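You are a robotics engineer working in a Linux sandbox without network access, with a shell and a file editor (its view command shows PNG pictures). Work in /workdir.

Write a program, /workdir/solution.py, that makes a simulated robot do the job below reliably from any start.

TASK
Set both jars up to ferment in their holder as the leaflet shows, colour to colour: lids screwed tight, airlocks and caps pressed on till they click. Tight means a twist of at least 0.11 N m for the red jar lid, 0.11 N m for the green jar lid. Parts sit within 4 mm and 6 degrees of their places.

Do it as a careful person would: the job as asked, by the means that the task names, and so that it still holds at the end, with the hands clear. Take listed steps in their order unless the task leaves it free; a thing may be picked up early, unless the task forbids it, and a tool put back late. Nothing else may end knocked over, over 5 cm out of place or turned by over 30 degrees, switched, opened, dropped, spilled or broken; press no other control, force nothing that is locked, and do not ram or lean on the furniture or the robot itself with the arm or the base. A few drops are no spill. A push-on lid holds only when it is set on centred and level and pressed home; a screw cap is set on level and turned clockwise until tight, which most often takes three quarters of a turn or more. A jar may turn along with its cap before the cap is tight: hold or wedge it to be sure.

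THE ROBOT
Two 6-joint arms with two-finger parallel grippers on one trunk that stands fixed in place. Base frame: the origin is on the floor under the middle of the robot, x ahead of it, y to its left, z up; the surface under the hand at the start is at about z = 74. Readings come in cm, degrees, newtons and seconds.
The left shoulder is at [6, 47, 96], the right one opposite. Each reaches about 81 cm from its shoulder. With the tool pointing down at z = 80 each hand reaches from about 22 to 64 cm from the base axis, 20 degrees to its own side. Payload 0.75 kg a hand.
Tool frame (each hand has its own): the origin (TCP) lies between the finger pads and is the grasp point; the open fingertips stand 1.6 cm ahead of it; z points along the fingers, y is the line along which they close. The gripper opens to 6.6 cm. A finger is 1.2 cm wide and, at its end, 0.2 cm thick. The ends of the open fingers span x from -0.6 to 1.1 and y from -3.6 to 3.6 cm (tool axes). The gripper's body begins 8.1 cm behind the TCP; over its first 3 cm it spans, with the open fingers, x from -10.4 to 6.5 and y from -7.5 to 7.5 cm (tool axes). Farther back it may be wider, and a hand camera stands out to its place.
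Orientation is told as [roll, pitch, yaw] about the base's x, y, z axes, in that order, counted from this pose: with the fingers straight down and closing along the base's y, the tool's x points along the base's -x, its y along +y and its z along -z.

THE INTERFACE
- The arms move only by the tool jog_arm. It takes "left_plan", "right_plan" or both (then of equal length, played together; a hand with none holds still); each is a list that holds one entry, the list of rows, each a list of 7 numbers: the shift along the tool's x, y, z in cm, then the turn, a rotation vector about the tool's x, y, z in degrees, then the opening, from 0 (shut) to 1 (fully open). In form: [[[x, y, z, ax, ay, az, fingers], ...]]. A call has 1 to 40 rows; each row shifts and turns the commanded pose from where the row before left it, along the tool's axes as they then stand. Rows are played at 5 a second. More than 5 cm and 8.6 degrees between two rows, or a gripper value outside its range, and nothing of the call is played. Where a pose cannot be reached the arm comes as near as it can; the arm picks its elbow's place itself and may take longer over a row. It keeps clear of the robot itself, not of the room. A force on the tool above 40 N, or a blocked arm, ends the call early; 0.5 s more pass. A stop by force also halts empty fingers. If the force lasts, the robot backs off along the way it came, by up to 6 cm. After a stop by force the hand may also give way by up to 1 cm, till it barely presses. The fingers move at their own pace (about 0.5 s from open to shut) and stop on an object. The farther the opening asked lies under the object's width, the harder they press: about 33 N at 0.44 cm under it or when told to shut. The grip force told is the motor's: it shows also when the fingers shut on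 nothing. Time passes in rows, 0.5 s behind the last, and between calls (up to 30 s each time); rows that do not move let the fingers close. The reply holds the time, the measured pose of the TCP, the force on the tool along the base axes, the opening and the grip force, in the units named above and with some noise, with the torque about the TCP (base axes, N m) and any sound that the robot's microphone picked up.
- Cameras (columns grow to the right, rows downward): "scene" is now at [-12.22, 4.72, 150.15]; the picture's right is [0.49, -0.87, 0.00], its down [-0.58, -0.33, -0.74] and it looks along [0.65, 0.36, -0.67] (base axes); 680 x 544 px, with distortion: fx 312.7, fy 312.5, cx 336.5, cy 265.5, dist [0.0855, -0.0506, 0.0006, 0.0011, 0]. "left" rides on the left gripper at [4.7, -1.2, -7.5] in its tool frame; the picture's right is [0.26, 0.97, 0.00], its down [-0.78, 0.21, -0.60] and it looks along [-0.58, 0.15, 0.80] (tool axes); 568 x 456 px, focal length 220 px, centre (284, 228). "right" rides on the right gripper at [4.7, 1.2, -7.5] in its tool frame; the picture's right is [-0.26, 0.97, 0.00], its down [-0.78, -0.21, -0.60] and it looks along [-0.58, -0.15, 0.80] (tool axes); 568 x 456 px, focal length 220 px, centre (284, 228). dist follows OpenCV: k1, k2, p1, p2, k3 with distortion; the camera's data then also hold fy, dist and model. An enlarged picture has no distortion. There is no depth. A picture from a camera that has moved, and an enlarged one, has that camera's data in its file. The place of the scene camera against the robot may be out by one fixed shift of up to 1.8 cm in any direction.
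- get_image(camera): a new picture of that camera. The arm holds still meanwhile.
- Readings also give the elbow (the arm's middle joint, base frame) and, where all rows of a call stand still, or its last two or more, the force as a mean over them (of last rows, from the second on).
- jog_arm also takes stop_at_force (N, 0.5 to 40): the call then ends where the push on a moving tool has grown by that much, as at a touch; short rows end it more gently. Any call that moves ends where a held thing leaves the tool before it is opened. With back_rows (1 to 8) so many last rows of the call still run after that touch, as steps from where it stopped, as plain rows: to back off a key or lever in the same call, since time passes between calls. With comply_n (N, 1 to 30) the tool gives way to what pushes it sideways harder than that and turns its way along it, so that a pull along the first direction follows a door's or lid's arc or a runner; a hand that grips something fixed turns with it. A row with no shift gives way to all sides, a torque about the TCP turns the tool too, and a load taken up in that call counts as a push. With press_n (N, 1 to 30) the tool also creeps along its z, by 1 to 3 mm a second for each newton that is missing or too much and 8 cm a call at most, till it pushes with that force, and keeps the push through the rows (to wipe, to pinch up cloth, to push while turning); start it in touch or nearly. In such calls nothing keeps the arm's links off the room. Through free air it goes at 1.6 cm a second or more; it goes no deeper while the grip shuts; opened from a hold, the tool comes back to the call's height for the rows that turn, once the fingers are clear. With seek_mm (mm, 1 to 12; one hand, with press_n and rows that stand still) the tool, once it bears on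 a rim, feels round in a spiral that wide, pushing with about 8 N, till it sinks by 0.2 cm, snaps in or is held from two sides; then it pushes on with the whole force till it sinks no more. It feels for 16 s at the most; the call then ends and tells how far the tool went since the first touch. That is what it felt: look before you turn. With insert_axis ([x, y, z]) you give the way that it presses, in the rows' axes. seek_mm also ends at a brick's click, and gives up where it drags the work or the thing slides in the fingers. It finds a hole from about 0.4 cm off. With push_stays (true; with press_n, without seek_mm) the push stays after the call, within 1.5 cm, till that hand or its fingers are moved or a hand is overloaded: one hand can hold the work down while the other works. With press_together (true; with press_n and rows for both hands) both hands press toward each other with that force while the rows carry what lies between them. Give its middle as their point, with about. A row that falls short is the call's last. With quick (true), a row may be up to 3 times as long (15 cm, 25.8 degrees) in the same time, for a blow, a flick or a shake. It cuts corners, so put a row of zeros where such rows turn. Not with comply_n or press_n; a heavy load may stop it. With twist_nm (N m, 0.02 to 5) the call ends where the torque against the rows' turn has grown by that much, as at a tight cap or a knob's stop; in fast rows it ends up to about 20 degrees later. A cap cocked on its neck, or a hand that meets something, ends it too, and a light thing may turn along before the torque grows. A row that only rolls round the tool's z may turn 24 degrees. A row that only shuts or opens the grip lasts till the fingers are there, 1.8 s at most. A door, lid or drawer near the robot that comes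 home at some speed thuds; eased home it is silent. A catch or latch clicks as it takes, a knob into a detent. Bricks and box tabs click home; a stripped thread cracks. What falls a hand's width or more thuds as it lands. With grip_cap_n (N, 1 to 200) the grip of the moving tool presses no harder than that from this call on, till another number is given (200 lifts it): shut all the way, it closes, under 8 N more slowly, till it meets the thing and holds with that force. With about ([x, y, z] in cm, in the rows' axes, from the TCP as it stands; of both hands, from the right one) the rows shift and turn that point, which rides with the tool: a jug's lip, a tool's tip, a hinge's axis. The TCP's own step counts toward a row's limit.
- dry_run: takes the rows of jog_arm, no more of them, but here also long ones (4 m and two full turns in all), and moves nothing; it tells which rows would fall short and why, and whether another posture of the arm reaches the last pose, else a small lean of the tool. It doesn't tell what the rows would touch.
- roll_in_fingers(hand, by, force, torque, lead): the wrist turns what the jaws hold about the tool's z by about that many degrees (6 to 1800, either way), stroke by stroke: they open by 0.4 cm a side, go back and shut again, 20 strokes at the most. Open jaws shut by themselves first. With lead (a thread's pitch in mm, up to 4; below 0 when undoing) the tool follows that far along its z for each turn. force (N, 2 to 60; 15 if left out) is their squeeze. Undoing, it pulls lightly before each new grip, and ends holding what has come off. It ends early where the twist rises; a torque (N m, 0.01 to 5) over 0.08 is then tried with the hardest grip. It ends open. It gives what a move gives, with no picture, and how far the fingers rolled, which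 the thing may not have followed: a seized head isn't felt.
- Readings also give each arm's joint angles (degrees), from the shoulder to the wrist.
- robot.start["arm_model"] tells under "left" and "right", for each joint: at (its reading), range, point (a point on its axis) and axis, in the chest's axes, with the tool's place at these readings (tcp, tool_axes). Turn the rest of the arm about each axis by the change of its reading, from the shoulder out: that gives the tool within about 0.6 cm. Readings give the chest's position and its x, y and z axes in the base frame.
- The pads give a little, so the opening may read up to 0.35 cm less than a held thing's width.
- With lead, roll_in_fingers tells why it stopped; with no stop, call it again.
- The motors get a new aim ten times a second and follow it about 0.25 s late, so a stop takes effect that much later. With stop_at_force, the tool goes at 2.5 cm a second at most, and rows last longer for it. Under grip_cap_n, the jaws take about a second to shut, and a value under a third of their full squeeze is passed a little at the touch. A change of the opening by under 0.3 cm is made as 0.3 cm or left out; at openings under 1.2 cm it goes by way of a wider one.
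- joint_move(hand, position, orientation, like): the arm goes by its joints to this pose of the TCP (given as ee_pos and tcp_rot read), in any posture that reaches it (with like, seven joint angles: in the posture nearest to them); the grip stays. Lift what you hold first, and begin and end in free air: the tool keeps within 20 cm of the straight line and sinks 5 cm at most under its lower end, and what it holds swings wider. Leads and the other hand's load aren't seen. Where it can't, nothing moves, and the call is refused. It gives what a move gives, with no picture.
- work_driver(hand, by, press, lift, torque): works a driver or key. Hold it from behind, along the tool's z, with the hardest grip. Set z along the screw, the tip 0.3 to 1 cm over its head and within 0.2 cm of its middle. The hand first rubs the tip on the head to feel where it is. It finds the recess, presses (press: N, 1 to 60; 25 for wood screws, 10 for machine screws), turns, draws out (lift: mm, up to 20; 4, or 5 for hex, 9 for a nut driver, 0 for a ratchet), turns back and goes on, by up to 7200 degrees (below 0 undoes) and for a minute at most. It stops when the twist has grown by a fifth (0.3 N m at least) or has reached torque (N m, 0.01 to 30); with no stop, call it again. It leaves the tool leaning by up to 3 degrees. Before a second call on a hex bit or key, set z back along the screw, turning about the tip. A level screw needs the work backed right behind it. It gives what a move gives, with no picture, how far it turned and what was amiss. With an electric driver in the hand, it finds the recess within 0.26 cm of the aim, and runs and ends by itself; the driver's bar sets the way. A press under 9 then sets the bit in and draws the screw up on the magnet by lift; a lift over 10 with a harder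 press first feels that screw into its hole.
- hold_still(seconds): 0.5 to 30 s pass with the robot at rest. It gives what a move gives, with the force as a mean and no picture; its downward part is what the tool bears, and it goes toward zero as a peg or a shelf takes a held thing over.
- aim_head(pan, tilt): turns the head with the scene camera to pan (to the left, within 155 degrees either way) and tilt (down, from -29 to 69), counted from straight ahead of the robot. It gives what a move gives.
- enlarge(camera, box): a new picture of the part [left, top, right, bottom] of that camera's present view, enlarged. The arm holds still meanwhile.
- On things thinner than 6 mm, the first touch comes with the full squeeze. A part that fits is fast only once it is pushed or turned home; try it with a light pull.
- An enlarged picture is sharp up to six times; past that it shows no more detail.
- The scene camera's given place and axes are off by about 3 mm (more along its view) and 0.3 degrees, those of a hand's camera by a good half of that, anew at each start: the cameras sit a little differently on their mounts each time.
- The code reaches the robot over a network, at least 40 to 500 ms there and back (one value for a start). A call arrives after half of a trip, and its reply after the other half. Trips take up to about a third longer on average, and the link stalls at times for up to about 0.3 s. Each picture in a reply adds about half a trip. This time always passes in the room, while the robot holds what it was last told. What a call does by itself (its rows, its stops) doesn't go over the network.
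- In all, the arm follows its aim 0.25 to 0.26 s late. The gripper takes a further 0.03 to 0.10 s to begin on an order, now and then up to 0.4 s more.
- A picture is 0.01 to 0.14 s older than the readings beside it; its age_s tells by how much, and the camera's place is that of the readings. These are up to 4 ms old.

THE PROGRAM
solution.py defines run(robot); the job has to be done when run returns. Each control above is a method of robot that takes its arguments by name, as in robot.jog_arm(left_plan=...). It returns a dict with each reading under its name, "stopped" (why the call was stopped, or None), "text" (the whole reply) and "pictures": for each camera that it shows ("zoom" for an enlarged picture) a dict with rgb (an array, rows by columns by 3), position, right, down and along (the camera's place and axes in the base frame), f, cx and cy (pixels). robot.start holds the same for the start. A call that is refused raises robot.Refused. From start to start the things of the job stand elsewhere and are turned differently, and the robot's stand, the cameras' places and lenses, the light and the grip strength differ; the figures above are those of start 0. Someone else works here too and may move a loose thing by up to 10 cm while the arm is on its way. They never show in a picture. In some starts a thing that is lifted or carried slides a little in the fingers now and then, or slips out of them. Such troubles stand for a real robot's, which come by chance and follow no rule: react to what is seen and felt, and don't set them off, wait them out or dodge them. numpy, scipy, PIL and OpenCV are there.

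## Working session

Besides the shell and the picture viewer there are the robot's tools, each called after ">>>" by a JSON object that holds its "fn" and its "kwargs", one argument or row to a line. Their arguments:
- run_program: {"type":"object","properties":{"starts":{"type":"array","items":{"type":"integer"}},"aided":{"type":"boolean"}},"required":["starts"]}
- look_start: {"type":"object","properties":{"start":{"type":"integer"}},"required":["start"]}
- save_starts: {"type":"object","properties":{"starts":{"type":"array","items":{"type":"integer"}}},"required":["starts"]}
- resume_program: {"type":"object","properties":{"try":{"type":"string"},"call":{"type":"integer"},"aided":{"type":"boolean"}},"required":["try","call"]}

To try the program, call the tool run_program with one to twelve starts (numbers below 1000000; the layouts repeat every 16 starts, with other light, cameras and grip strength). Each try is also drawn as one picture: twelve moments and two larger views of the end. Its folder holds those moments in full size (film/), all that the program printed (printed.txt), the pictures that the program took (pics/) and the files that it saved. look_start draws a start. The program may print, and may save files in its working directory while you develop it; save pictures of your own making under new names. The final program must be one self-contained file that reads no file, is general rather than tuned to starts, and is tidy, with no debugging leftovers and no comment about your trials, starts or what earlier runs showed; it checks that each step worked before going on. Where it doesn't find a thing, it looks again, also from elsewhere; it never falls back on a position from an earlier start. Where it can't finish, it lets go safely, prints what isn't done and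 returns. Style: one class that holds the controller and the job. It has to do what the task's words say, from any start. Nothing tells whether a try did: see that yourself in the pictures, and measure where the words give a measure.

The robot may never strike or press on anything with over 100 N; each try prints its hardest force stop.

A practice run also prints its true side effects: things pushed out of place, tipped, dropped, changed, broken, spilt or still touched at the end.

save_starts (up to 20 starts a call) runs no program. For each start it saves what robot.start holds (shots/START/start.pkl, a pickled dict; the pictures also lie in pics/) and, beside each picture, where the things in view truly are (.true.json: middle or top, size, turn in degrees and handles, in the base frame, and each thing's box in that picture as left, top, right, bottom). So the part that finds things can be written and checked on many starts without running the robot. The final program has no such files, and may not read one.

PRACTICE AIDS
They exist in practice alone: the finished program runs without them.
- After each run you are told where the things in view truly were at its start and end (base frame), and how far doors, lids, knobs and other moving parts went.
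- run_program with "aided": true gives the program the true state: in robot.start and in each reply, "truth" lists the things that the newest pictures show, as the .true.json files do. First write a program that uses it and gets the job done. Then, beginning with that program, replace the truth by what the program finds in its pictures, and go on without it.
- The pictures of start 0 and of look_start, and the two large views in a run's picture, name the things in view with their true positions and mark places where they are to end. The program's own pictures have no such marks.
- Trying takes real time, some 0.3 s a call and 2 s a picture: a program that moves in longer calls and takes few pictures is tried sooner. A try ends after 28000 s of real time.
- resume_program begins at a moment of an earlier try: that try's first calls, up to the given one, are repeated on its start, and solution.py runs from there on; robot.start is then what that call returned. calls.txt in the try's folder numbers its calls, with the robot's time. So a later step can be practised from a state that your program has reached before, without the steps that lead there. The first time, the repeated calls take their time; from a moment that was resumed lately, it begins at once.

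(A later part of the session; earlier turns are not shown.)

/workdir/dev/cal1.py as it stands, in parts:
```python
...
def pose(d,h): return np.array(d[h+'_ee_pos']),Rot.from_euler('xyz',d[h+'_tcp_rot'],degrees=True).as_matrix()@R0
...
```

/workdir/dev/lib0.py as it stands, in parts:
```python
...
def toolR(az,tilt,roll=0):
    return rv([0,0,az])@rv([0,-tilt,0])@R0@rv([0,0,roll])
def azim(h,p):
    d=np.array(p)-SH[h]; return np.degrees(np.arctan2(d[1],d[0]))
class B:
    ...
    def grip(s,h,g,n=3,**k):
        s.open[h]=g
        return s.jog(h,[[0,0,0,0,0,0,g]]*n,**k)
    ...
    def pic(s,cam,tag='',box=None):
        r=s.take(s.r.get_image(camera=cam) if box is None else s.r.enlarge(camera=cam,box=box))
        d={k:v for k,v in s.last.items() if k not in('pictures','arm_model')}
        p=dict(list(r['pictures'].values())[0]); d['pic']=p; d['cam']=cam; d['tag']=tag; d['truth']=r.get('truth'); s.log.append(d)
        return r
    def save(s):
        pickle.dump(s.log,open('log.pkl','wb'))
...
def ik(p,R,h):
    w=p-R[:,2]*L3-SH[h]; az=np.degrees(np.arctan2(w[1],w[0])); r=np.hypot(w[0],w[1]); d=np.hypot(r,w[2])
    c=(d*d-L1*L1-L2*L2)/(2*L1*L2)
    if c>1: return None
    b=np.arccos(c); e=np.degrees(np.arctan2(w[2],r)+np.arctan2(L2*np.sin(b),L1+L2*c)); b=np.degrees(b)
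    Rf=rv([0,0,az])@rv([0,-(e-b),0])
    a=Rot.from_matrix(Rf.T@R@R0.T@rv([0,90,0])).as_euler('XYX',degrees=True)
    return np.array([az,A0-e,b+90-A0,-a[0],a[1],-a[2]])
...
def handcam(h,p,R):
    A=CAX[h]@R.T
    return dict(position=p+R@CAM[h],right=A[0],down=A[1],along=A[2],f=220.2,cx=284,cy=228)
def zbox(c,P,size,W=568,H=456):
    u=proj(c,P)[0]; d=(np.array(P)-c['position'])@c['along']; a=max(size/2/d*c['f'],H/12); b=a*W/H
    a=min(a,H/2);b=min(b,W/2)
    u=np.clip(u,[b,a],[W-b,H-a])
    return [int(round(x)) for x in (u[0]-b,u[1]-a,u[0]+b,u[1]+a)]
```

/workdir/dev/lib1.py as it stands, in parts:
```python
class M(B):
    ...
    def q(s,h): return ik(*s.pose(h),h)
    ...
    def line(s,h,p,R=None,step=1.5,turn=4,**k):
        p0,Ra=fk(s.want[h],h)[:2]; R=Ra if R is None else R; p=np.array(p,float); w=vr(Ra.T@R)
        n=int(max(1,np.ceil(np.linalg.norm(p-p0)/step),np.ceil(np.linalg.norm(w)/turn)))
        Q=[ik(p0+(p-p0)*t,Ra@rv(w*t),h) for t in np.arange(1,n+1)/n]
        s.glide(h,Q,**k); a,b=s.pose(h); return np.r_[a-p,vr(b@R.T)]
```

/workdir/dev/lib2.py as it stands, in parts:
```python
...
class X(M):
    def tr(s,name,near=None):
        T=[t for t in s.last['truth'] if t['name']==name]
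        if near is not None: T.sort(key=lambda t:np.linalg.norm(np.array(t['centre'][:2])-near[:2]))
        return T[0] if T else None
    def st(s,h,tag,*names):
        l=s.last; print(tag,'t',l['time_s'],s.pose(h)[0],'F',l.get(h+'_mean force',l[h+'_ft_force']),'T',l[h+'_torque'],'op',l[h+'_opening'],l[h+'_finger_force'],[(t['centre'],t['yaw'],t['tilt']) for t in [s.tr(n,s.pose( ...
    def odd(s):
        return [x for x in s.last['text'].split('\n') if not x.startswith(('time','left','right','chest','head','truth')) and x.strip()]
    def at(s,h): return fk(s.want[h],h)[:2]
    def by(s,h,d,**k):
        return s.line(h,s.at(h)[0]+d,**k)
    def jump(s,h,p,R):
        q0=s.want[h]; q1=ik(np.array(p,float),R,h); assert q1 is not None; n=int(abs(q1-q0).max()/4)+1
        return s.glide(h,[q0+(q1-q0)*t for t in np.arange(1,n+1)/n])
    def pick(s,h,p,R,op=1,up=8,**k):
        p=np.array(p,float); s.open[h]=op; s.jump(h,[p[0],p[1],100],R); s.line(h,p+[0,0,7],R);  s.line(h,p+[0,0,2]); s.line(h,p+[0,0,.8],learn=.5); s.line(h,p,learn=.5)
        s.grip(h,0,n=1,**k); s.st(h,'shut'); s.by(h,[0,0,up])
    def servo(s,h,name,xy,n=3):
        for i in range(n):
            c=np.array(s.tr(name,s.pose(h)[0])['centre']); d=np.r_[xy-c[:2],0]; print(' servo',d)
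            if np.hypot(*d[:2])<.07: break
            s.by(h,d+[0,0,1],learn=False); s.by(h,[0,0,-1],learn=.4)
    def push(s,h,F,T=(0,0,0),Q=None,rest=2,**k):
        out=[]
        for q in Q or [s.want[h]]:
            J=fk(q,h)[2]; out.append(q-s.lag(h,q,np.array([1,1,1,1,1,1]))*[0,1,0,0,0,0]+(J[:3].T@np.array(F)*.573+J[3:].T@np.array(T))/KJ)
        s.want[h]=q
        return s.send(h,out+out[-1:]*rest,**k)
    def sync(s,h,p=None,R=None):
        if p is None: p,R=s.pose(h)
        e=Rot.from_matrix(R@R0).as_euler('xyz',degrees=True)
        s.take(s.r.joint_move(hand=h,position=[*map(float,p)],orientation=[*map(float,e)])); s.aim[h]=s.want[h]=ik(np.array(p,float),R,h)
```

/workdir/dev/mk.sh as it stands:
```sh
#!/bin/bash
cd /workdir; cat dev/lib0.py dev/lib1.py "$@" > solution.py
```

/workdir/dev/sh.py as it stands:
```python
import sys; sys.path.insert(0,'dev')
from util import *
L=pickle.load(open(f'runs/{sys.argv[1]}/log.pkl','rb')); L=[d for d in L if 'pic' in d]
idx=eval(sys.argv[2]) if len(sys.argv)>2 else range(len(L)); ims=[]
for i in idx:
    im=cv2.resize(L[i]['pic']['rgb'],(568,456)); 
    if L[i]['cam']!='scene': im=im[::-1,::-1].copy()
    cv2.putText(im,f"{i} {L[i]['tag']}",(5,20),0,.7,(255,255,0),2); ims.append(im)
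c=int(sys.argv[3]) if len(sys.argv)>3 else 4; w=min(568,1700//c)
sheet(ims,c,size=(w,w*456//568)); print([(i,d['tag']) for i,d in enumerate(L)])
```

```bash
cd /workdir; head -14 runs/015_start0/printed.txt | cut -c1-210; python3 dev/sh.py 015_start0 'range(1,9)'
```

```text
{'name': 'green airlock', 'centre': [26.2, 18.7, 75.6], 'size': [3.3, 3.3, 6.8], 'yaw': 67.0, 'tilt': 90, 'foot_top_z': [74.0, 77.3]}
[-60.35  27.71 115.33 -11.54  43.65 -43.82]
shut t 339.9 [25.8  17.85 76.  ] F [-1.36, 2.71, 1.51] T [0.13, 0.03, -0.02] op 3.07 18.0 [([26.2, 18.7, 75.7], -19.0, 90), ([49.9, 27.0, 86.5], -28.0, 0)] []
up t 343.9 [25.77 17.95 97.83] F [-0.3, -0.8, -2.2] T [-0.09, -0.08, -0.04] op 3.07 18.2 [([26.1, 18.6, 97.4], -37.0, 90), ([49.9, 27.0, 86.5], -28.0, 0)] []
[  -3.76    9.54  114.94   97.96   60.76 -124.37]
over t 355.6 [49.97 27.07 95.09] F [0.7, 0.2, 1.4] T [0.13, 0.05, 0.04] op 3.07 18.2 [([50.2, 26.7, 94.7], 116.0, 1), ([49.9, 27.0, 86.5], -28.0, 0)] []
 servo [-0.3  0.2  0. ]
 servo [0.1 0.1 0. ]
 servo [-0.1  0.   0. ]
 servo [0. 0. 0.]
down [ 0.1   0.03 -0.  ] t 367.1 [49.7  27.33 93.05] F [0.81, 0.34, 1.8] T [0.18, 0.04, 0.06] op 3.07 17.9 [([49.9, 27.0, 92.6], 115.0, 1), ([49.9, 27.0, 86.5], -28.0, 0)] []
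down [ 0.08  0.03 -0.01] t 368.7 [49.68 27.33 92.79] F [1.4, 0.01, 1.59] T [0.15, 0.03, 0.0] op 3.07 18.4 [([49.9, 27.0, 92.4], 115.0, 1), ([49.9, 27.0, 86.5], -28.0, 0)] []
down [ 0.04  0.02 -0.04] t 370.2 [49.64 27.32 92.51] F [0.74, 0.32, 1.71] T [0.12, 0.07, -0.02] op 3.07 18.0 [([49.9, 27.0, 92.1], 115.0, 1), ([49.9, 27.0, 86.5], -28.0, 0)] []
down [ 0.   -0.02 -0.16] t 371.8 [49.6  27.28 92.14] F [-0.03, 0.17, 1.76] T [0.15, 0.06, 0.06] op 3.07 18.0 [([49.8, 27.0, 91.7], 115.0, 1), ([49.9, 27.0, 86.5], -28.0, 0)] []
[(0, ''), (1, 'hover'), (2, 'around'), (3, 'held'), (4, 'over'), (5, 'over'), (6, 'touch'), (7, 'pressed'), (8, 'after')]
```

View /workdir/pics/a.png

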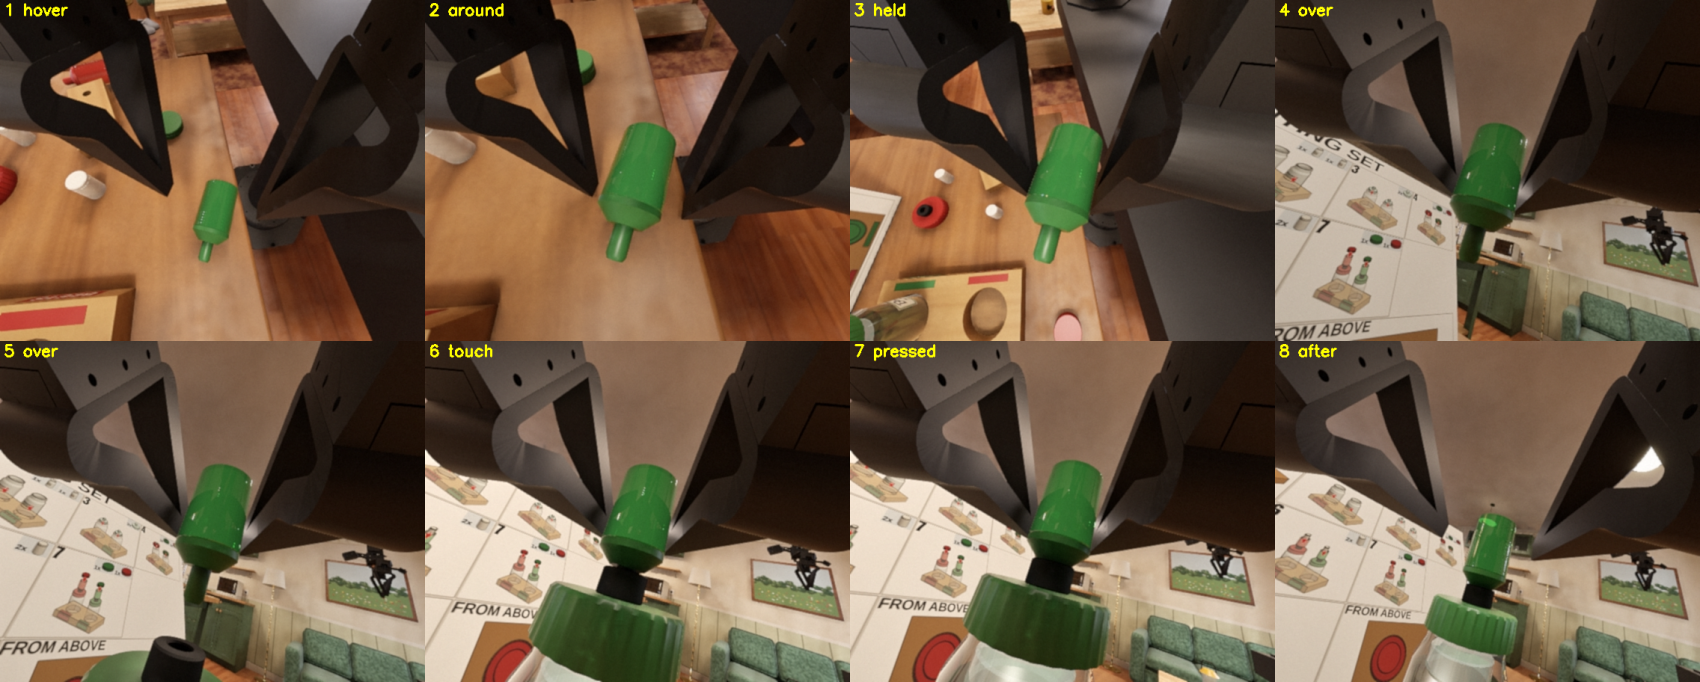

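```bash
cd /workdir
cat > dev/e8.py <<'E'
def run(robot):
    b=X(robot); h='left'; b.sync(h); b.pic('scene'); t=25
    hole=np.array(b.tr('green airlock')['centre'][:2]); b.by(h,[0,0,10])
    N=('airlock float','green airlock')
    p=np.array([38.7,13.2,77.6]); b.pick(h,p,toolR(azim(h,p)+45,t),op=.6,up=24); b.st(h,'up',*N); b.pic(h,'held')
    R=toolR(azim(h,[*hole,0]),t); b.jump(h,[*hole,101],R); b.pic(h,'over'); b.line(h,[*hole,98],R); b.servo(h,N[0],hole); b.pic(h,'over')
    for i in range(14):
        e=b.by(h,[0,0,-.4],learn=False,rest=1); b.st(h,'down %s'%e[:3],*N)
        if e[2]>.4 or b.pose(h)[0][2]<95.1: break
    b.pic(h,'in'); b.grip(h,.45,n=3); b.st(h,'open',*N); b.by(h,[0,0,7]); b.pic(h,'after'); b.st(h,'up',*N)
    b.line(h,[*hole,100],toolR(azim(h,[*hole,0]),0)); b.pic(h,'above'); b.st(h,'up',*N)
    N=('green airlock cap','green airlock')
    p=np.array([30.4,5.5,75.85]); b.pick(h,p,toolR(azim(h,p)-40,t),op=.9,up=24); b.pic(h,'held'); b.st(h,'up',*N)
    b.jump(h,[*hole,100],R); b.pic(h,'over'); b.line(h,[*hole,96.5],R); b.servo(h,N[0],hole); b.pic(h,'over')
    for i in range(14):
        e=b.by(h,[0,0,-.3],learn=False,rest=2); b.st(h,'down %s'%e[:3],*N)
        if e[2]>.3: break
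    b.pic(h,'touch'); b.want[h]=b.q(h)
    for F in (3,6,9,12,15,18,21,24):
        if b.odd(): break
        b.push(h,[0,0,-F]); b.st(h,'F %d'%F,*N); b.want[h]=ik(np.r_[b.at(h)[0][:2],b.pose(h)[0][2]],R,h)
    b.pic(h,'pressed'); b.push(h,[0,0,0]); b.grip(h,.9,n=1); b.st(h,'open',*N); b.by(h,[0,0,5]); b.pic(h,'after'); b.st(h,'back',*N)
    b.save()
E
dev/mk.sh dev/lib2.py dev/e8.py; tail -2 runs/015_start0/calls.txt
```

```text
215 395.5 s jog_arm
216 396.0 s get_image
```

>>> {"fn": "resume_program", "kwargs": {
  "try": "015_start0",
  "call": 215,
  "aided": true
}}

```text
start 0: the program ran to its end; ended at 539 s after 80 calls; force stops 0; side effects: none; picture: runs/016_start0/film.png
truly, at the start (base frame, cm): jar holder middle [44.5, 27.3, 75.5], turned -4.0 degrees; beet jar middle [51.8, 39.1, 79.7], turned -13.0 degrees; glass weight middle [32.9, 43.2, 75.4], turned 143.0 degrees; airlock float middle [38.7, 13.2, 75.6], turned 77.0 degrees; bean jar middle [56.4, 54.3, 79.7], turned 40.0 degrees; glass weight middle [40.5, 46.8, 75.4], turned 112.0 degrees; airlock float middle [49.3, 4.3, 75.6], turned -167.0 degrees; red jar lid middle [51.3, 11.2, 75.4], turned -27.0 degrees; red airlock middle [42.4, -5.7, 75.6], turned -78.0 degrees; red airlock cap middle [28.0, 31.7, 74.6], turned 139.0 degrees; green jar lid middle [46.5, 55.3, 75.4], turned 165.0 degrees; green airlock middle [26.2, 18.7, 75.6], turned 67.0 degrees; green airlock cap middle [30.4, 5.5, 74.6], turned 119.0 degrees; drying block middle [40.1, 2.3, 75.0], turned -71.0 degrees; square slider middle [41.0, 66.5, 75.5], turned -96.0 degrees; hub nut middle [31.5, 68.0, 74.8], turned 0.0 degrees
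truly, at the end (base frame, cm): jar holder middle [44.5, 27.3, 75.5], turned -4.0 degrees; beet jar middle [51.8, 39.1, 79.7], turned -13.0 degrees; glass weight middle [32.9, 43.2, 75.4], turned 143.0 degrees; airlock float middle [45.2, 29.1, 93.0], turned 6.0 degrees; bean jar middle [45.2, 29.1, 82.7], turned -6.0 degrees; airlock float middle [49.3, 4.3, 75.6], turned -167.0 degrees; red jar lid middle [51.3, 11.2, 75.4], turned -27.0 degrees; red airlock middle [42.4, -5.7, 75.6], turned -78.0 degrees; red airlock cap middle [28.0, 31.7, 74.6], turned 139.0 degrees; green jar lid middle [45.2, 29.1, 88.7], turned -30.0 degrees; green airlock middle [45.2, 29.1, 92.0], turned 112.0 degrees; green airlock cap middle [50.4, 26.7, 75.4], turned -146.0 degrees; leaflet middle [71.0, 26.3, 87.3], turned -98.0 degrees; drying block middle [40.1, 2.3, 75.0], turned -71.0 degrees; square slider middle [41.0, 66.5, 75.5], turned -96.0 degrees
)] []
down [ 0.02 -0.04 -0.16] t 510.9 [49.72 27.06 93.34] F [0.79, -0.25, 2.23] T [0.04, 0.09, -0.03] op 3.89 18.5 [([49.9, 27.1, 92.0], -167.0, 0), ([45.2, 29.1, 92.0], 112.0, 0)] []
down [-0.06  0.   -0.17] t 512.5 [49.64 27.1  93.03] F [0.67, -0.79, 1.53] T [0.06, 0.08, 0.02] op 3.89 19.2 [([49.8, 27.2, 91.7], -167.0, 1), ([45.2, 29.1, 92.0], 112.0, 0)] []
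down [-0.06  0.01 -0.12] t 514.1 [49.64 27.11 92.78] F [0.65, -0.33, 2.06] T [0.05, 0.12, -0.01] op 3.89 18.9 [([49.8, 27.2, 91.5], -167.0, 0), ([45.2, 29.1, 92.0], 112.0, 0)] []
down [-0.05 -0.01 -0.15] t 515.7 [49.65 27.09 92.45] F [0.34, -0.55, 1.95] T [0.02, 0.15, 0.0] op 3.89 18.7 [([49.8, 27.2, 91.2], -167.0, 0), ([45.2, 29.1, 92.0], 112.0, 0)] []
down [-0.03  0.   -0.07] t 517.3 [49.67 27.1  92.23] F [0.78, -0.53, 1.81] T [0.04, 0.15, 0.0] op 3.89 17.8 [([49.9, 27.1, 90.9], -167.0, 0), ([45.2, 29.1, 92.0], 112.0, 0)] []
F 3 t 519.6 [49.45 27.19 91.78] F [0.32, -0.3, 1.27] T [-0.02, -0.11, -0.02] op 3.89 18.9 [([49.6, 27.3, 90.5], -166.0, 1), ([45.2, 29.1, 92.0], 112.0, 0)] []
F 6 t 521.3 [49.15 27.35 90.81] F [0.35, -0.27, 1.23] T [0.03, -0.03, 0.05] op 3.89 18.8 [([49.3, 27.4, 89.5], -167.0, 3), ([45.2, 29.1, 92.0], 112.0, 0)] []
F 9 t 522.8 [49.18 27.33 90.14] F [3.41, -1.33, 6.99] T [0.1, 0.16, 0.01] op 3.89 18.5 [([49.3, 27.4, 88.9], -164.0, 23), ([45.2, 29.1, 92.1], 112.0, 0)] []
F 12 t 524.4 [48.94 27.37 89.28] F [3.04, -1.49, 12.83] T [0.13, 0.89, 0.02] op 3.89 18.6 [([49.0, 27.5, 88.2], -152.0, 53), ([45.1, 29.1, 92.1], 112.0, 1)] []
F 15 t 525.9 [49.18 27.3  89.31] F [4.41, -1.86, 25.22] T [0.17, 1.4, -0.04] op 3.89 19.4 [([49.3, 27.4, 88.2], -152.0, 51), ([45.2, 29.1, 92.0], 112.0, 0)] []
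F 18 t 527.5 [49.17 27.3  89.3 ] F [4.12, -0.95, 29.86] T [0.13, 1.38, -0.04] op 3.89 18.5 [([49.2, 27.4, 88.2], -152.0, 51), ([45.2, 29.1, 92.0], 112.0, 0)] []
F 21 t 529.1 [49.1  27.34 89.29] F [6.82, -2.76, 33.27] T [0.24, 1.58, -0.01] op 3.89 19.2 [([49.2, 27.4, 88.2], -152.0, 52), ([45.1, 29.1, 92.0], 112.0, 0)] []
F 24 t 530.7 [48.94 27.42 89.26] F [6.52, -2.12, 36.68] T [0.44, 1.75, -0.01] op 3.89 18.6 [([49.0, 27.5, 88.2], -152.0, 52), ([45.0, 29.2, 92.1], 112.0, 1)] []
open t 535.9 [49.57 27.19 89.51] F [-1.11, 0.79, -0.09] T [-0.02, 0.05, 0.04] op 5.9 0.1 [([50.4, 26.7, 75.4], -146.0, 0), ([45.2, 29.1, 92.0], 112.0, 0)] ['heard: thud']
back t 537.6 [49.64 27.01 94.46] F [0.7, 0.8, -2.2] T [-0.08, -0.11, -0.02] op 5.9 0.0 [([50.4, 26.7, 75.4], -146.0, 0), ([45.2, 29.1, 92.0], 112.0, 0)] []
```

```bash
cd /workdir; head -26 runs/016_start0/printed.txt | cut -c1-210; python3 dev/sh.py 016_start0 '[1,2,3,4,5,6,7,8,9,10,11,12]'
```

```text
shut t 421.1 [38.75 13.19 77.49] F [-0.23, 1.02, 2.62] T [0.03, 0.02, 0.06] op 1.8 17.8 [] []
up t 425.2 [ 38.79  13.23 101.59] F [-0.9, -0.1, -2.3] T [-0.11, -0.11, -0.07] op 1.8 17.6 [([38.7, 13.4, 99.6], 74.0, 0), ([49.9, 27.0, 89.8], 115.0, 0)] []
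 servo [ 0.1 -0.3  0. ]
 servo [ 0.  -0.1  0. ]
 servo [0. 0. 0.]
down [ 0.08  0.09 -0.06] t 439.1 [50.08 26.69 97.54] F [-0.3, -1.0, 2.4] T [0.06, 0.11, 0.01] op 1.8 17.7 [([49.9, 26.9, 95.6], 50.0, 0), ([49.9, 27.0, 89.8], 115.0, 0)] []
down [ 0.02  0.1  -0.05] t 440.5 [50.02 26.7  97.15] F [0.2, -0.2, 1.6] T [0.05, 0.17, -0.01] op 1.8 17.2 [([49.8, 26.9, 95.2], 50.0, 0), ([49.9, 27.0, 89.8], 115.0, 0)] []
down [0.06 0.11 0.  ] t 441.9 [50.06 26.71 96.8 ] F [0.0, -0.6, 1.4] T [0.06, 0.18, 0.01] op 1.8 17.2 [([49.9, 26.9, 94.8], 50.0, 0), ([49.9, 27.0, 89.8], 115.0, 0)] []
down [0.11 0.07 0.01] t 443.4 [50.11 26.67 96.41] F [0.4, 0.5, 2.9] T [0.06, 0.11, 0.03] op 1.8 17.4 [([49.9, 26.9, 94.4], 50.0, 0), ([49.9, 27.0, 89.8], 115.0, 0)] []
down [0.04 0.08 0.03] t 444.9 [50.04 26.68 96.03] F [0.5, -0.1, 2.8] T [0.07, 0.17, -0.01] op 1.8 17.7 [([49.8, 26.9, 94.1], 50.0, 0), ([49.9, 27.0, 89.8], 115.0, 0)] []
down [ 0.04  0.06 -0.04] t 446.3 [50.04 26.66 95.56] F [0.5, 0.1, 2.6] T [0.09, 0.14, 0.0] op 1.8 16.9 [([49.8, 26.9, 93.6], 50.0, 0), ([49.9, 27.0, 89.8], 115.0, 0)] []
down [0.08 0.03 0.01] t 447.8 [50.08 26.63 95.21] F [1.4, -1.0, 2.6] T [0.04, 0.14, -0.02] op 1.8 17.2 [([49.9, 26.9, 93.2], 50.0, 0), ([49.9, 27.0, 89.8], 115.0, 0)] []
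down [0.08 0.04 0.1 ] t 449.1 [50.08 26.64 94.9 ] F [0.6, 0.0, 3.0] T [0.07, 0.12, 0.0] op 1.8 17.9 [([49.9, 26.9, 93.0], 50.0, 0), ([50.0, 27.0, 89.8], 115.0, 0)] []
open t 456.6 [50.11 26.74 95.  ] F [-1.24, 1.06, -0.25] T [0.0, -0.08, -0.04] op 2.38 0.2 [([49.8, 26.9, 90.9], 51.0, 0), ([50.0, 26.9, 89.8], 117.0, 0)] []
up t 458.5 [ 50.    26.69 100.89] F [-0.5, -0.1, -7.7] T [-0.04, -0.1, 0.01] op 2.38 0.1 [([49.7, 26.9, 96.7], 51.0, 0), ([49.9, 26.9, 95.7], 117.0, 0)] []
up t 461.7 [ 50.02  26.89 100.07] F [-5.4, 2.2, -2.6] T [-0.02, -0.11, 0.02] op 3.0 0.0 [([44.0, 29.8, 93.2], 23.0, 4), ([44.2, 29.5, 92.2], 112.0, 4)] []
shut t 476.2 [30.72  5.37 75.93] F [0.81, -0.13, 5.28] T [-0.1, -0.08, -0.03] op 3.89 18.9 [] []
up t 480.5 [30.32  5.67 99.69] F [0.7, -0.2, -3.7] T [-0.12, -0.07, 0.04] op 3.89 19.1 [([30.4, 5.7, 98.3], 118.0, 1), ([45.2, 29.1, 92.0], 112.0, 0)] []
 servo [-0.2 -0.1  0. ]
 servo [-0.1  0.3  0. ]
 servo [ 0.1 -0.1  0. ]
down [-0.03  0.01 -0.24] t 496.7 [49.67 27.11 95.96] F [0.97, -0.28, 1.98] T [0.1, 0.12, -0.01] op 3.89 18.7 [([49.9, 27.2, 94.7], -167.0, 1), ([45.2, 29.1, 92.0], 112.0, 0)] []
down [ 0.01 -0.01 -0.11] t 498.3 [49.71 27.09 95.79] F [0.3, -0.41, 2.08] T [0.12, 0.1, 0.05] op 3.89 18.4 [([49.9, 27.1, 94.5], -167.0, 0), ([45.2, 29.1, 92.0], 112.0, 0)] []
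down [-0.02 -0.02 -0.08] t 499.9 [49.68 27.08 95.52] F [0.47, -0.1, 2.09] T [0.04, 0.01, -0.05] op 3.89 18.7 [([49.9, 27.1, 94.2], -166.0, 0), ([45.2, 29.1, 92.0], 112.0, 0)] []
down [-0.08 -0.03 -0.06] t 501.5 [49.62 27.07 95.24] F [0.53, -0.07, 1.78] T [0.04, 0.14, -0.02] op 3.89 18.3 [([49.8, 27.1, 93.9], -167.0, 1), ([45.2, 29.1, 92.0], 112.0, 0)] []
down [-0.05 -0.03 -0.07] t 503.0 [49.65 27.07 94.93] F [0.69, -0.24, 1.88] T [0.04, 0.15, 0.03] op 3.89 19.3 [([49.9, 27.1, 93.6], -167.0, 1), ([45.2, 29.1, 92.0], 112.0, 0)] []
[(0, ''), (1, 'held'), (2, 'over'), (3, 'over'), (4, 'in'), (5, 'after'), (6, 'above'), (7, 'held'), (8, 'over'), (9, 'over'), (10, 'touch'), (11, 'pressed'), (12, 'after')]
```

View /workdir/pics/a.png

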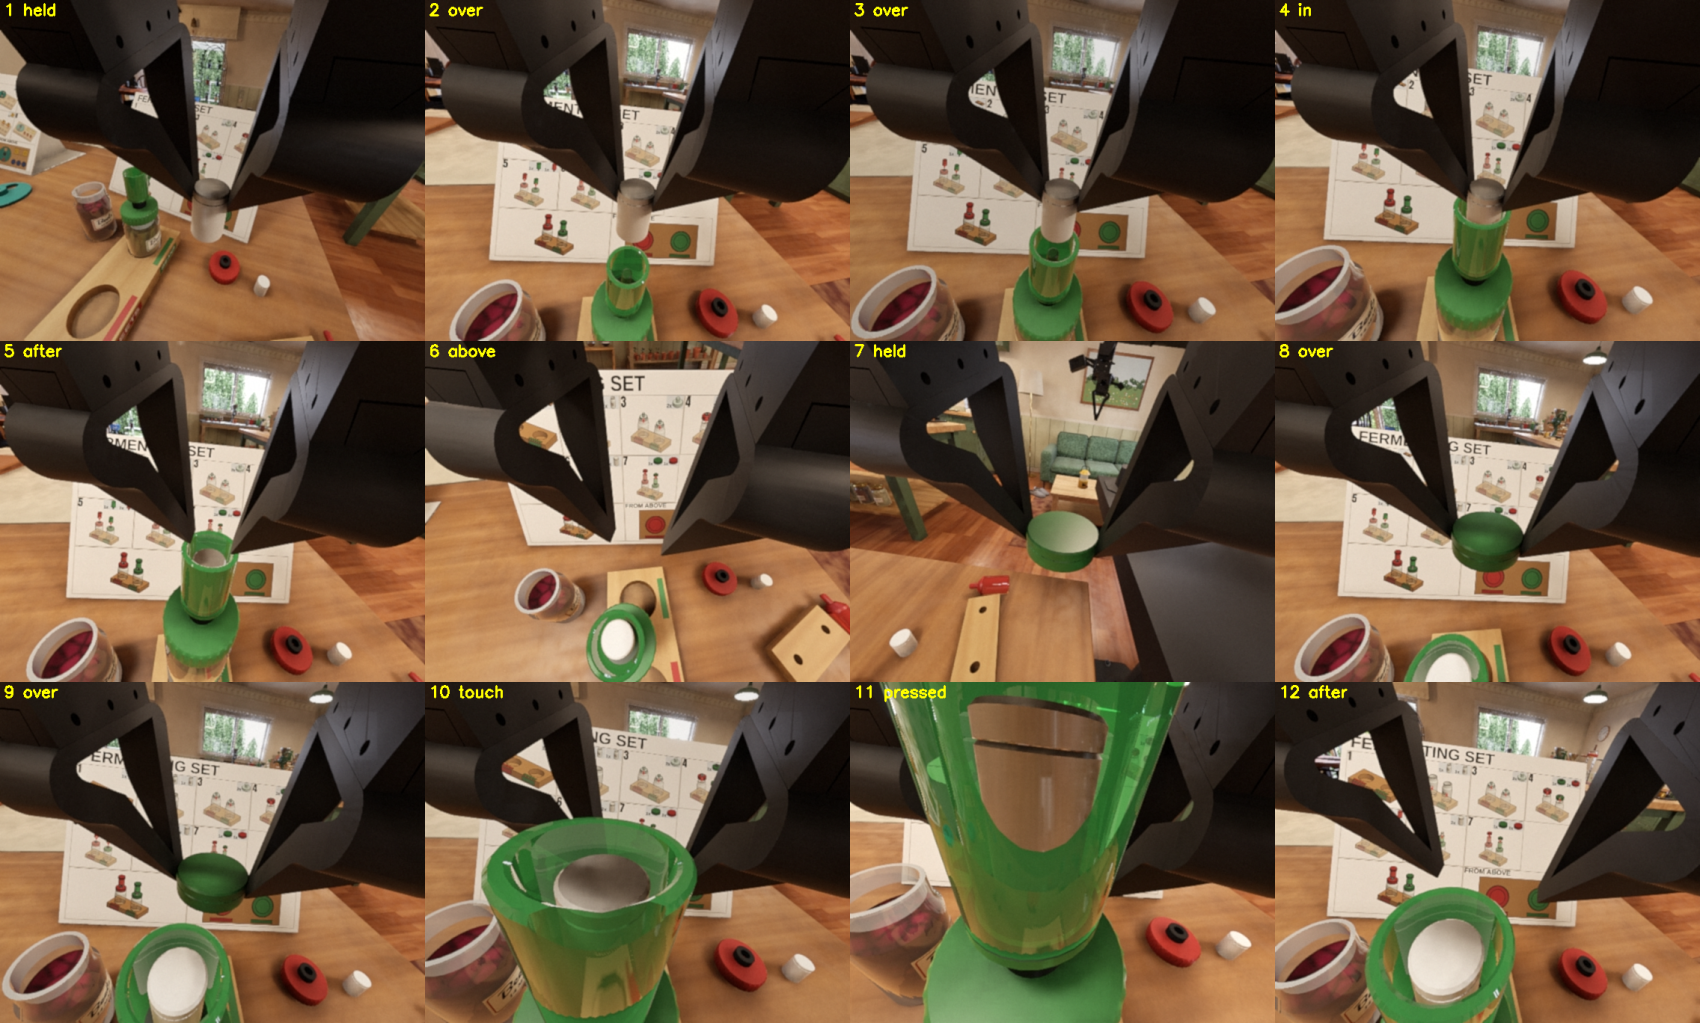

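```bash
cd /workdir
sed -i 's/<95.1/<95.75/; s/38.7,13.2,77.6/38.7,13.2,77.9/; s/b.st(h,.down %s.%e\[:3\],\*N)/pass/' dev/e8.py; sed -i 's/op=.9,up=24)/op=.9,up=24,grip_cap_n=200)/' dev/e8.py; dev/mk.sh dev/lib2.py dev/e8.py
```

```text
(no output)
```

>>> {"fn": "resume_program", "kwargs": {
  "try": "015_start0",
  "call": 215,
  "aided": true
}}

```text
start 0: the program ran to its end; ended at 519 s after 72 calls; force stops 0; side effects: none; picture: runs/017_start0/film.png
truly, at the start (base frame, cm): jar holder middle [44.5, 27.3, 75.5], turned -4.0 degrees; beet jar middle [51.8, 39.1, 79.7], turned -13.0 degrees; glass weight middle [32.9, 43.2, 75.4], turned 143.0 degrees; airlock float middle [38.7, 13.2, 75.6], turned 77.0 degrees; bean jar middle [56.4, 54.3, 79.7], turned 40.0 degrees; glass weight middle [40.5, 46.8, 75.4], turned 112.0 degrees; airlock float middle [49.3, 4.3, 75.6], turned -167.0 degrees; red jar lid middle [51.3, 11.2, 75.4], turned -27.0 degrees; red airlock middle [42.4, -5.7, 75.6], turned -78.0 degrees; red airlock cap middle [28.0, 31.7, 74.6], turned 139.0 degrees; green jar lid middle [46.5, 55.3, 75.4], turned 165.0 degrees; green airlock middle [26.2, 18.7, 75.6], turned 67.0 degrees; green airlock cap middle [30.4, 5.5, 74.6], turned 119.0 degrees; drying block middle [40.1, 2.3, 75.0], turned -71.0 degrees; square slider middle [41.0, 66.5, 75.5], turned -96.0 degrees; hub nut middle [31.5, 68.0, 74.8], turned 0.0 degrees
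truly, at the end (base frame, cm): jar holder middle [44.5, 27.3, 75.5], turned -4.0 degrees; beet jar middle [51.8, 39.1, 79.7], turned -13.0 degrees; glass weight middle [32.9, 43.2, 75.4], turned 143.0 degrees; bean jar middle [49.9, 27.0, 80.5], turned -4.0 degrees; airlock float middle [49.3, 4.3, 75.6], turned -167.0 degrees; red jar lid middle [51.3, 11.2, 75.4], turned -27.0 degrees; red airlock middle [42.4, -5.7, 75.6], turned -78.0 degrees; red airlock cap middle [28.0, 31.7, 74.6], turned 139.0 degrees; green jar lid middle [49.9, 27.0, 86.5], turned -28.0 degrees; green airlock middle [49.9, 27.0, 89.8], turned 114.0 degrees; green airlock cap middle [49.4, 27.1, 93.5], turned -159.0 degrees; leaflet middle [71.0, 26.3, 87.3], turned -98.0 degrees; drying block middle [40.1, 2.3, 75.0], turned -71.0 degrees
6], 77.0, 0), ([49.9, 27.0, 89.8], 115.0, 0)] []
 servo [ 0.3 -0.4  0. ]
 servo [ 0.  -0.1  0. ]
 servo [0.  0.2 0. ]
open t 450.4 [50.26 26.65 95.52] F [0.43, -0.16, 1.81] T [0.03, 0.14, -0.03] op 2.95 0.0 [([49.9, 26.9, 90.8], 53.0, 0), ([49.9, 27.0, 89.8], 115.0, 0)] []
up t 452.5 [ 50.24  26.61 102.55] F [0.2, -1.0, -2.9] T [-0.01, -0.12, 0.03] op 2.95 0.1 [([49.9, 26.9, 90.8], 53.0, 0), ([49.9, 27.0, 89.8], 115.0, 0)] []
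up t 455.6 [49.87 27.   99.9 ] F [-5.9, 3.7, -2.6] T [-0.09, -0.07, 0.03] op 2.95 0.1 [([49.9, 26.9, 90.8], 53.0, 0), ([49.9, 27.0, 89.8], 115.0, 0)] []
shut t 469.5 [30.64  5.4  75.91] F [1.2, 1.06, 6.39] T [0.18, 0.12, -0.05] op 3.86 32.9 [] []
up t 473.7 [30.35  5.61 99.72] F [-0.5, 0.4, -3.4] T [-0.11, -0.05, 0.06] op 3.86 33.2 [([30.4, 5.6, 98.4], 119.0, 0), ([49.9, 27.0, 89.8], 115.0, 0)] []
 servo [-0.2 -0.2  0. ]
 servo [-0.2  0.2  0. ]
 servo [0.1 0.  0. ]
F 3 t 500.3 [49.77 26.87 95.15] F [0.81, -0.05, 11.24] T [0.13, -0.11, 0.04] op 3.86 33.1 [([50.0, 26.9, 93.9], -165.0, 1), ([50.1, 27.0, 89.9], 115.0, 1)] []
F 6 t 501.9 [49.56 26.98 95.14] F [0.16, -0.43, 11.47] T [0.12, -0.38, -0.01] op 3.86 33.3 [([49.8, 27.0, 93.9], -166.0, 2), ([49.9, 27.0, 89.9], 115.0, 0)] []
F 9 t 503.5 [49.51 27.06 95.11] F [1.36, -0.33, 13.59] T [0.13, -0.19, -0.04] op 3.86 33.6 [([49.7, 27.1, 93.9], -166.0, 2), ([49.9, 27.1, 89.9], 115.0, 1)] []
F 12 t 505.1 [49.3  27.1  94.73] F [2.32, -0.95, 13.85] T [0.05, -0.29, -0.04] op 3.86 33.1 [([49.5, 27.1, 93.6], -163.0, 17), ([49.8, 27.1, 89.9], 115.0, 1)] []
F 15 t 506.7 [49.33 27.14 94.62] F [5.59, -2.1, 22.52] T [0.22, -0.03, 0.04] op 3.86 32.8 [([49.5, 27.2, 93.5], -162.0, 20), ([49.9, 27.0, 89.8], 115.0, 0)] []
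F 18 t 508.2 [49.25 27.16 94.57] F [3.64, -2.0, 22.78] T [0.14, -0.29, 0.02] op 3.86 32.3 [([49.5, 27.2, 93.5], -162.0, 20), ([49.9, 27.0, 89.8], 114.0, 0)] []
F 21 t 509.8 [49.04 27.29 94.25] F [5.08, -1.82, 24.73] T [0.08, -0.24, 0.06] op 3.82 31.1 [([49.3, 27.3, 93.5], -160.0, 22), ([49.8, 27.1, 89.9], 114.0, 1)] []
F 24 t 511.4 [48.93 27.29 94.07] F [5.41, -3.04, 29.24] T [0.25, -0.12, -0.03] op 3.84 33.1 [([49.1, 27.3, 93.5], -159.0, 23), ([49.7, 27.1, 89.9], 114.0, 1)] []
open t 516.0 [49.48 27.03 93.93] F [-0.82, 0.08, -0.19] T [-0.03, -0.02, 0.04] op 5.9 0.1 [([49.4, 27.1, 93.5], -159.0, 22), ([49.9, 27.0, 89.8], 114.0, 0)] []
back t 517.9 [49.74 26.74 99.35] F [0.7, 0.2, -2.9] T [-0.06, -0.09, 0.02] op 5.9 0.0 [([49.4, 27.1, 93.5], -159.0, 22), ([49.9, 27.0, 89.8], 114.0, 0)] []
```

```bash
cd /workdir; python3 dev/sh.py 017_start0 '[4,5,6,8,9,10,11,12]'
```

```text
[(0, ''), (1, 'held'), (2, 'over'), (3, 'over'), (4, 'in'), (5, 'after'), (6, 'above'), (7, 'held'), (8, 'over'), (9, 'over'), (10, 'touch'), (11, 'pressed'), (12, 'after')]
```

View /workdir/pics/a.png

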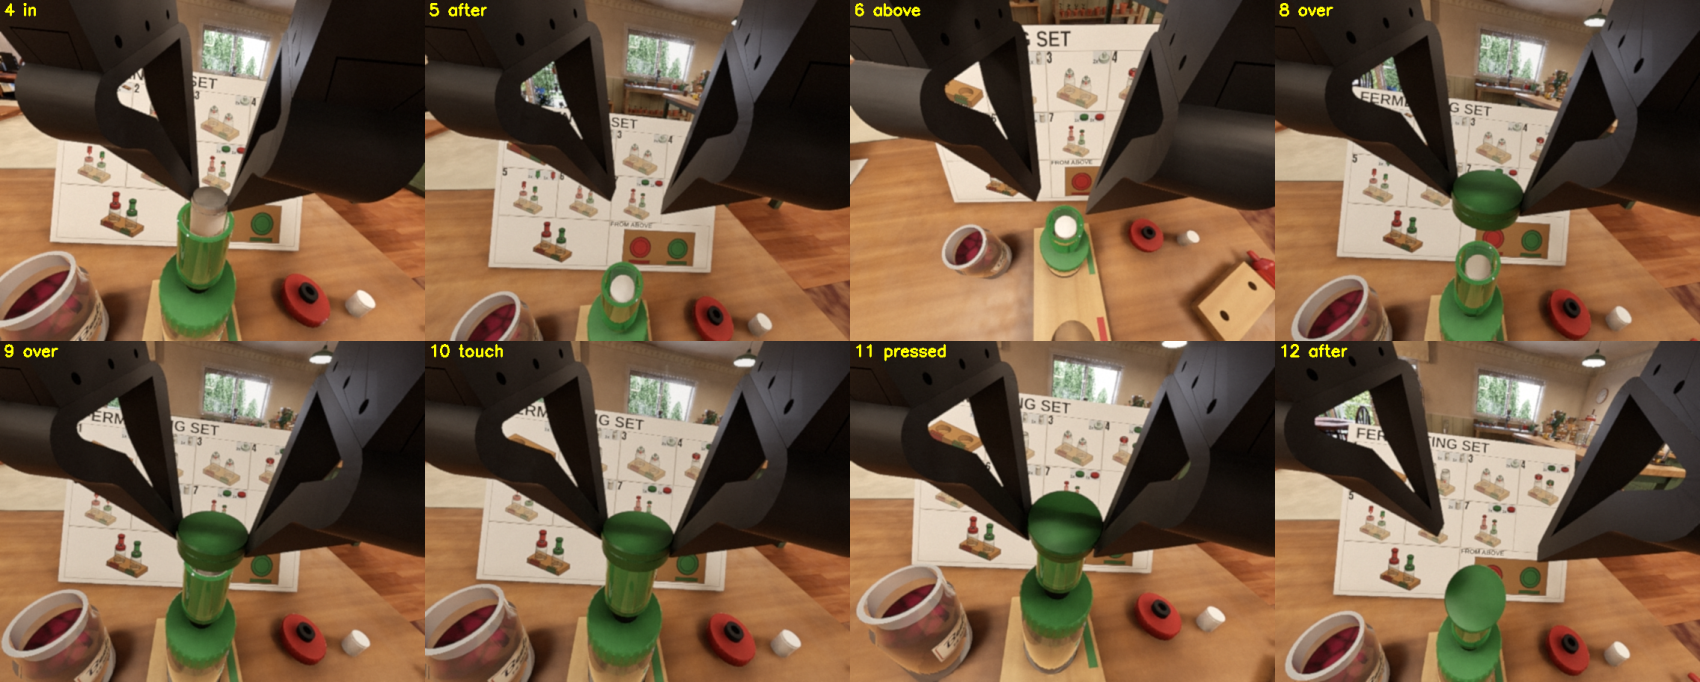

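```bash
cd /workdir
cat > dev/e9.py <<'E'
def run(robot):
    b=X(robot); h='left'; b.sync(h); b.sync('right'); b.jump('right',[25,-50,106],toolR(-8,0)); b.pic('scene'); t=25
    for name,p,op,da in (('green airlock cap',[30.4,5.5,75.85],.9,-40),('airlock float',[38.7,13.2,77.9],.6,45),('red jar lid',[51.3,11.2,75.9],1,0)):
        p=np.array(p); R=toolR(azim(h,p)+da,t); b.pick(h,p,R,op=op,up=24)
        b.jump(h,[42,8,104],toolR(-70,100)); 
        Rr=toolR(90,35); c=handcam('right',np.zeros(3),Rr); 
        for d in ([0,-11,3.5],):
            b.jump('right',np.array([42,8,104.])+d-c['position']+[0,-5,0],Rr)
            r=b.pic('right',name); cam=b.log[-1]['pic']; b.pic('right',name,zbox(cam,b.tr(name,b.pose(h)[0])['centre'],11))
        b.jump('right',[25,-50,106],toolR(-8,0))
        b.jump(h,[*p[:2],100],R); b.line(h,p+[0,0,1]); b.line(h,p+[0,0,.1]); b.grip(h,op); b.by(h,[0,0,22])
    b.save()
E
dev/mk.sh dev/lib2.py dev/e9.py
```

```text
(no output)
```

>>> {"fn": "run_program", "kwargs": {
  "starts": [0],
  "aided": true
}}

```text
start 0: the program ran to its end; ended at 189 s after 57 calls; force stops 0; side effects: none; picture: runs/018_start0/film.png
truly, at the start (base frame, cm): jar holder middle [44.5, 27.3, 75.5], turned -4.0 degrees; beet jar middle [51.8, 39.1, 79.7], turned -13.0 degrees; glass weight middle [32.9, 43.2, 75.4], turned 143.0 degrees; airlock float middle [38.7, 13.2, 75.6], turned 77.0 degrees; bean jar middle [56.4, 54.3, 79.7], turned 40.0 degrees; glass weight middle [40.5, 46.8, 75.4], turned 112.0 degrees; airlock float middle [49.3, 4.3, 75.6], turned -167.0 degrees; red jar lid middle [51.3, 11.2, 75.4], turned -27.0 degrees; red airlock middle [42.4, -5.7, 75.6], turned -78.0 degrees; red airlock cap middle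 [28.0, 31.7, 74.6], turned 139.0 degrees; green jar lid middle [46.5, 55.3, 75.4], turned 165.0 degrees; green airlock middle [26.2, 18.7, 75.6], turned 67.0 degrees; green airlock cap middle [30.4, 5.5, 74.6], turned 119.0 degrees; drying block middle [40.1, 2.3, 75.0], turned -71.0 degrees; square slider middle [41.0, 66.5, 75.5], turned -96.0 degrees; hub nut middle [31.5, 68.0, 74.8], turned 0.0 degrees
truly, at the end (base frame, cm): jar holder middle [44.5, 27.3, 75.5], turned -4.0 degrees; beet jar middle [51.8, 39.1, 79.7], turned -13.0 degrees; glass weight middle [32.9, 43.2, 75.4], turned 143.0 degrees; airlock float middle [38.6, 13.4, 75.6], turned 76.0 degrees; bean jar middle [56.4, 54.3, 79.7], turned 40.0 degrees; glass weight middle [40.5, 46.8, 75.4], turned 112.0 degrees; airlock float middle [49.3, 4.3, 75.6], turned -167.0 degrees; red jar lid middle [51.7, 11.4, 75.4], turned -25.0 degrees; red airlock middle [42.4, -5.7, 75.6], turned -78.0 degrees; red airlock cap middle [28.0, 31.7, 74.6], turned 139.0 degrees; green jar lid middle [46.5, 55.3, 75.4], turned 165.0 degrees; green airlock middle [26.2, 18.7, 75.6], turned 67.0 degrees; green airlock cap middle [30.4, 5.5, 74.6], turned 119.0 degrees; drying block middle [40.1, 2.3, 75.0], turned -71.0 degrees; leaflet middle [71.0, 26.3, 87.3], turned -98.0 degrees
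shut t 21.3 [30.58  5.44 75.92] F [0.24, 1.27, 6.1] T [-0.09, -0.17, 0.11] op 3.86 32.7 [] []
shut t 78.4 [38.81 13.   77.99] F [-1.11, 1.63, 1.93] T [0.06, 0.03, 0.07] op 1.82 32.4 [] []
shut t 144.6 [51.53 11.27 75.94] F [-3.3, 2.42, 1.53] T [-0.04, 0.03, 0.03] op 5.64 32.6 [] []
```

```bash
cd /workdir; python3 dev/sh.py 018_start0 '[1,3,5,2,4,6]' 3
```

```text
[(0, ''), (1, 'green airlock cap'), (2, 'green airlock cap'), (3, 'airlock float'), (4, 'airlock float'), (5, 'red jar lid'), (6, 'red jar lid')]
```

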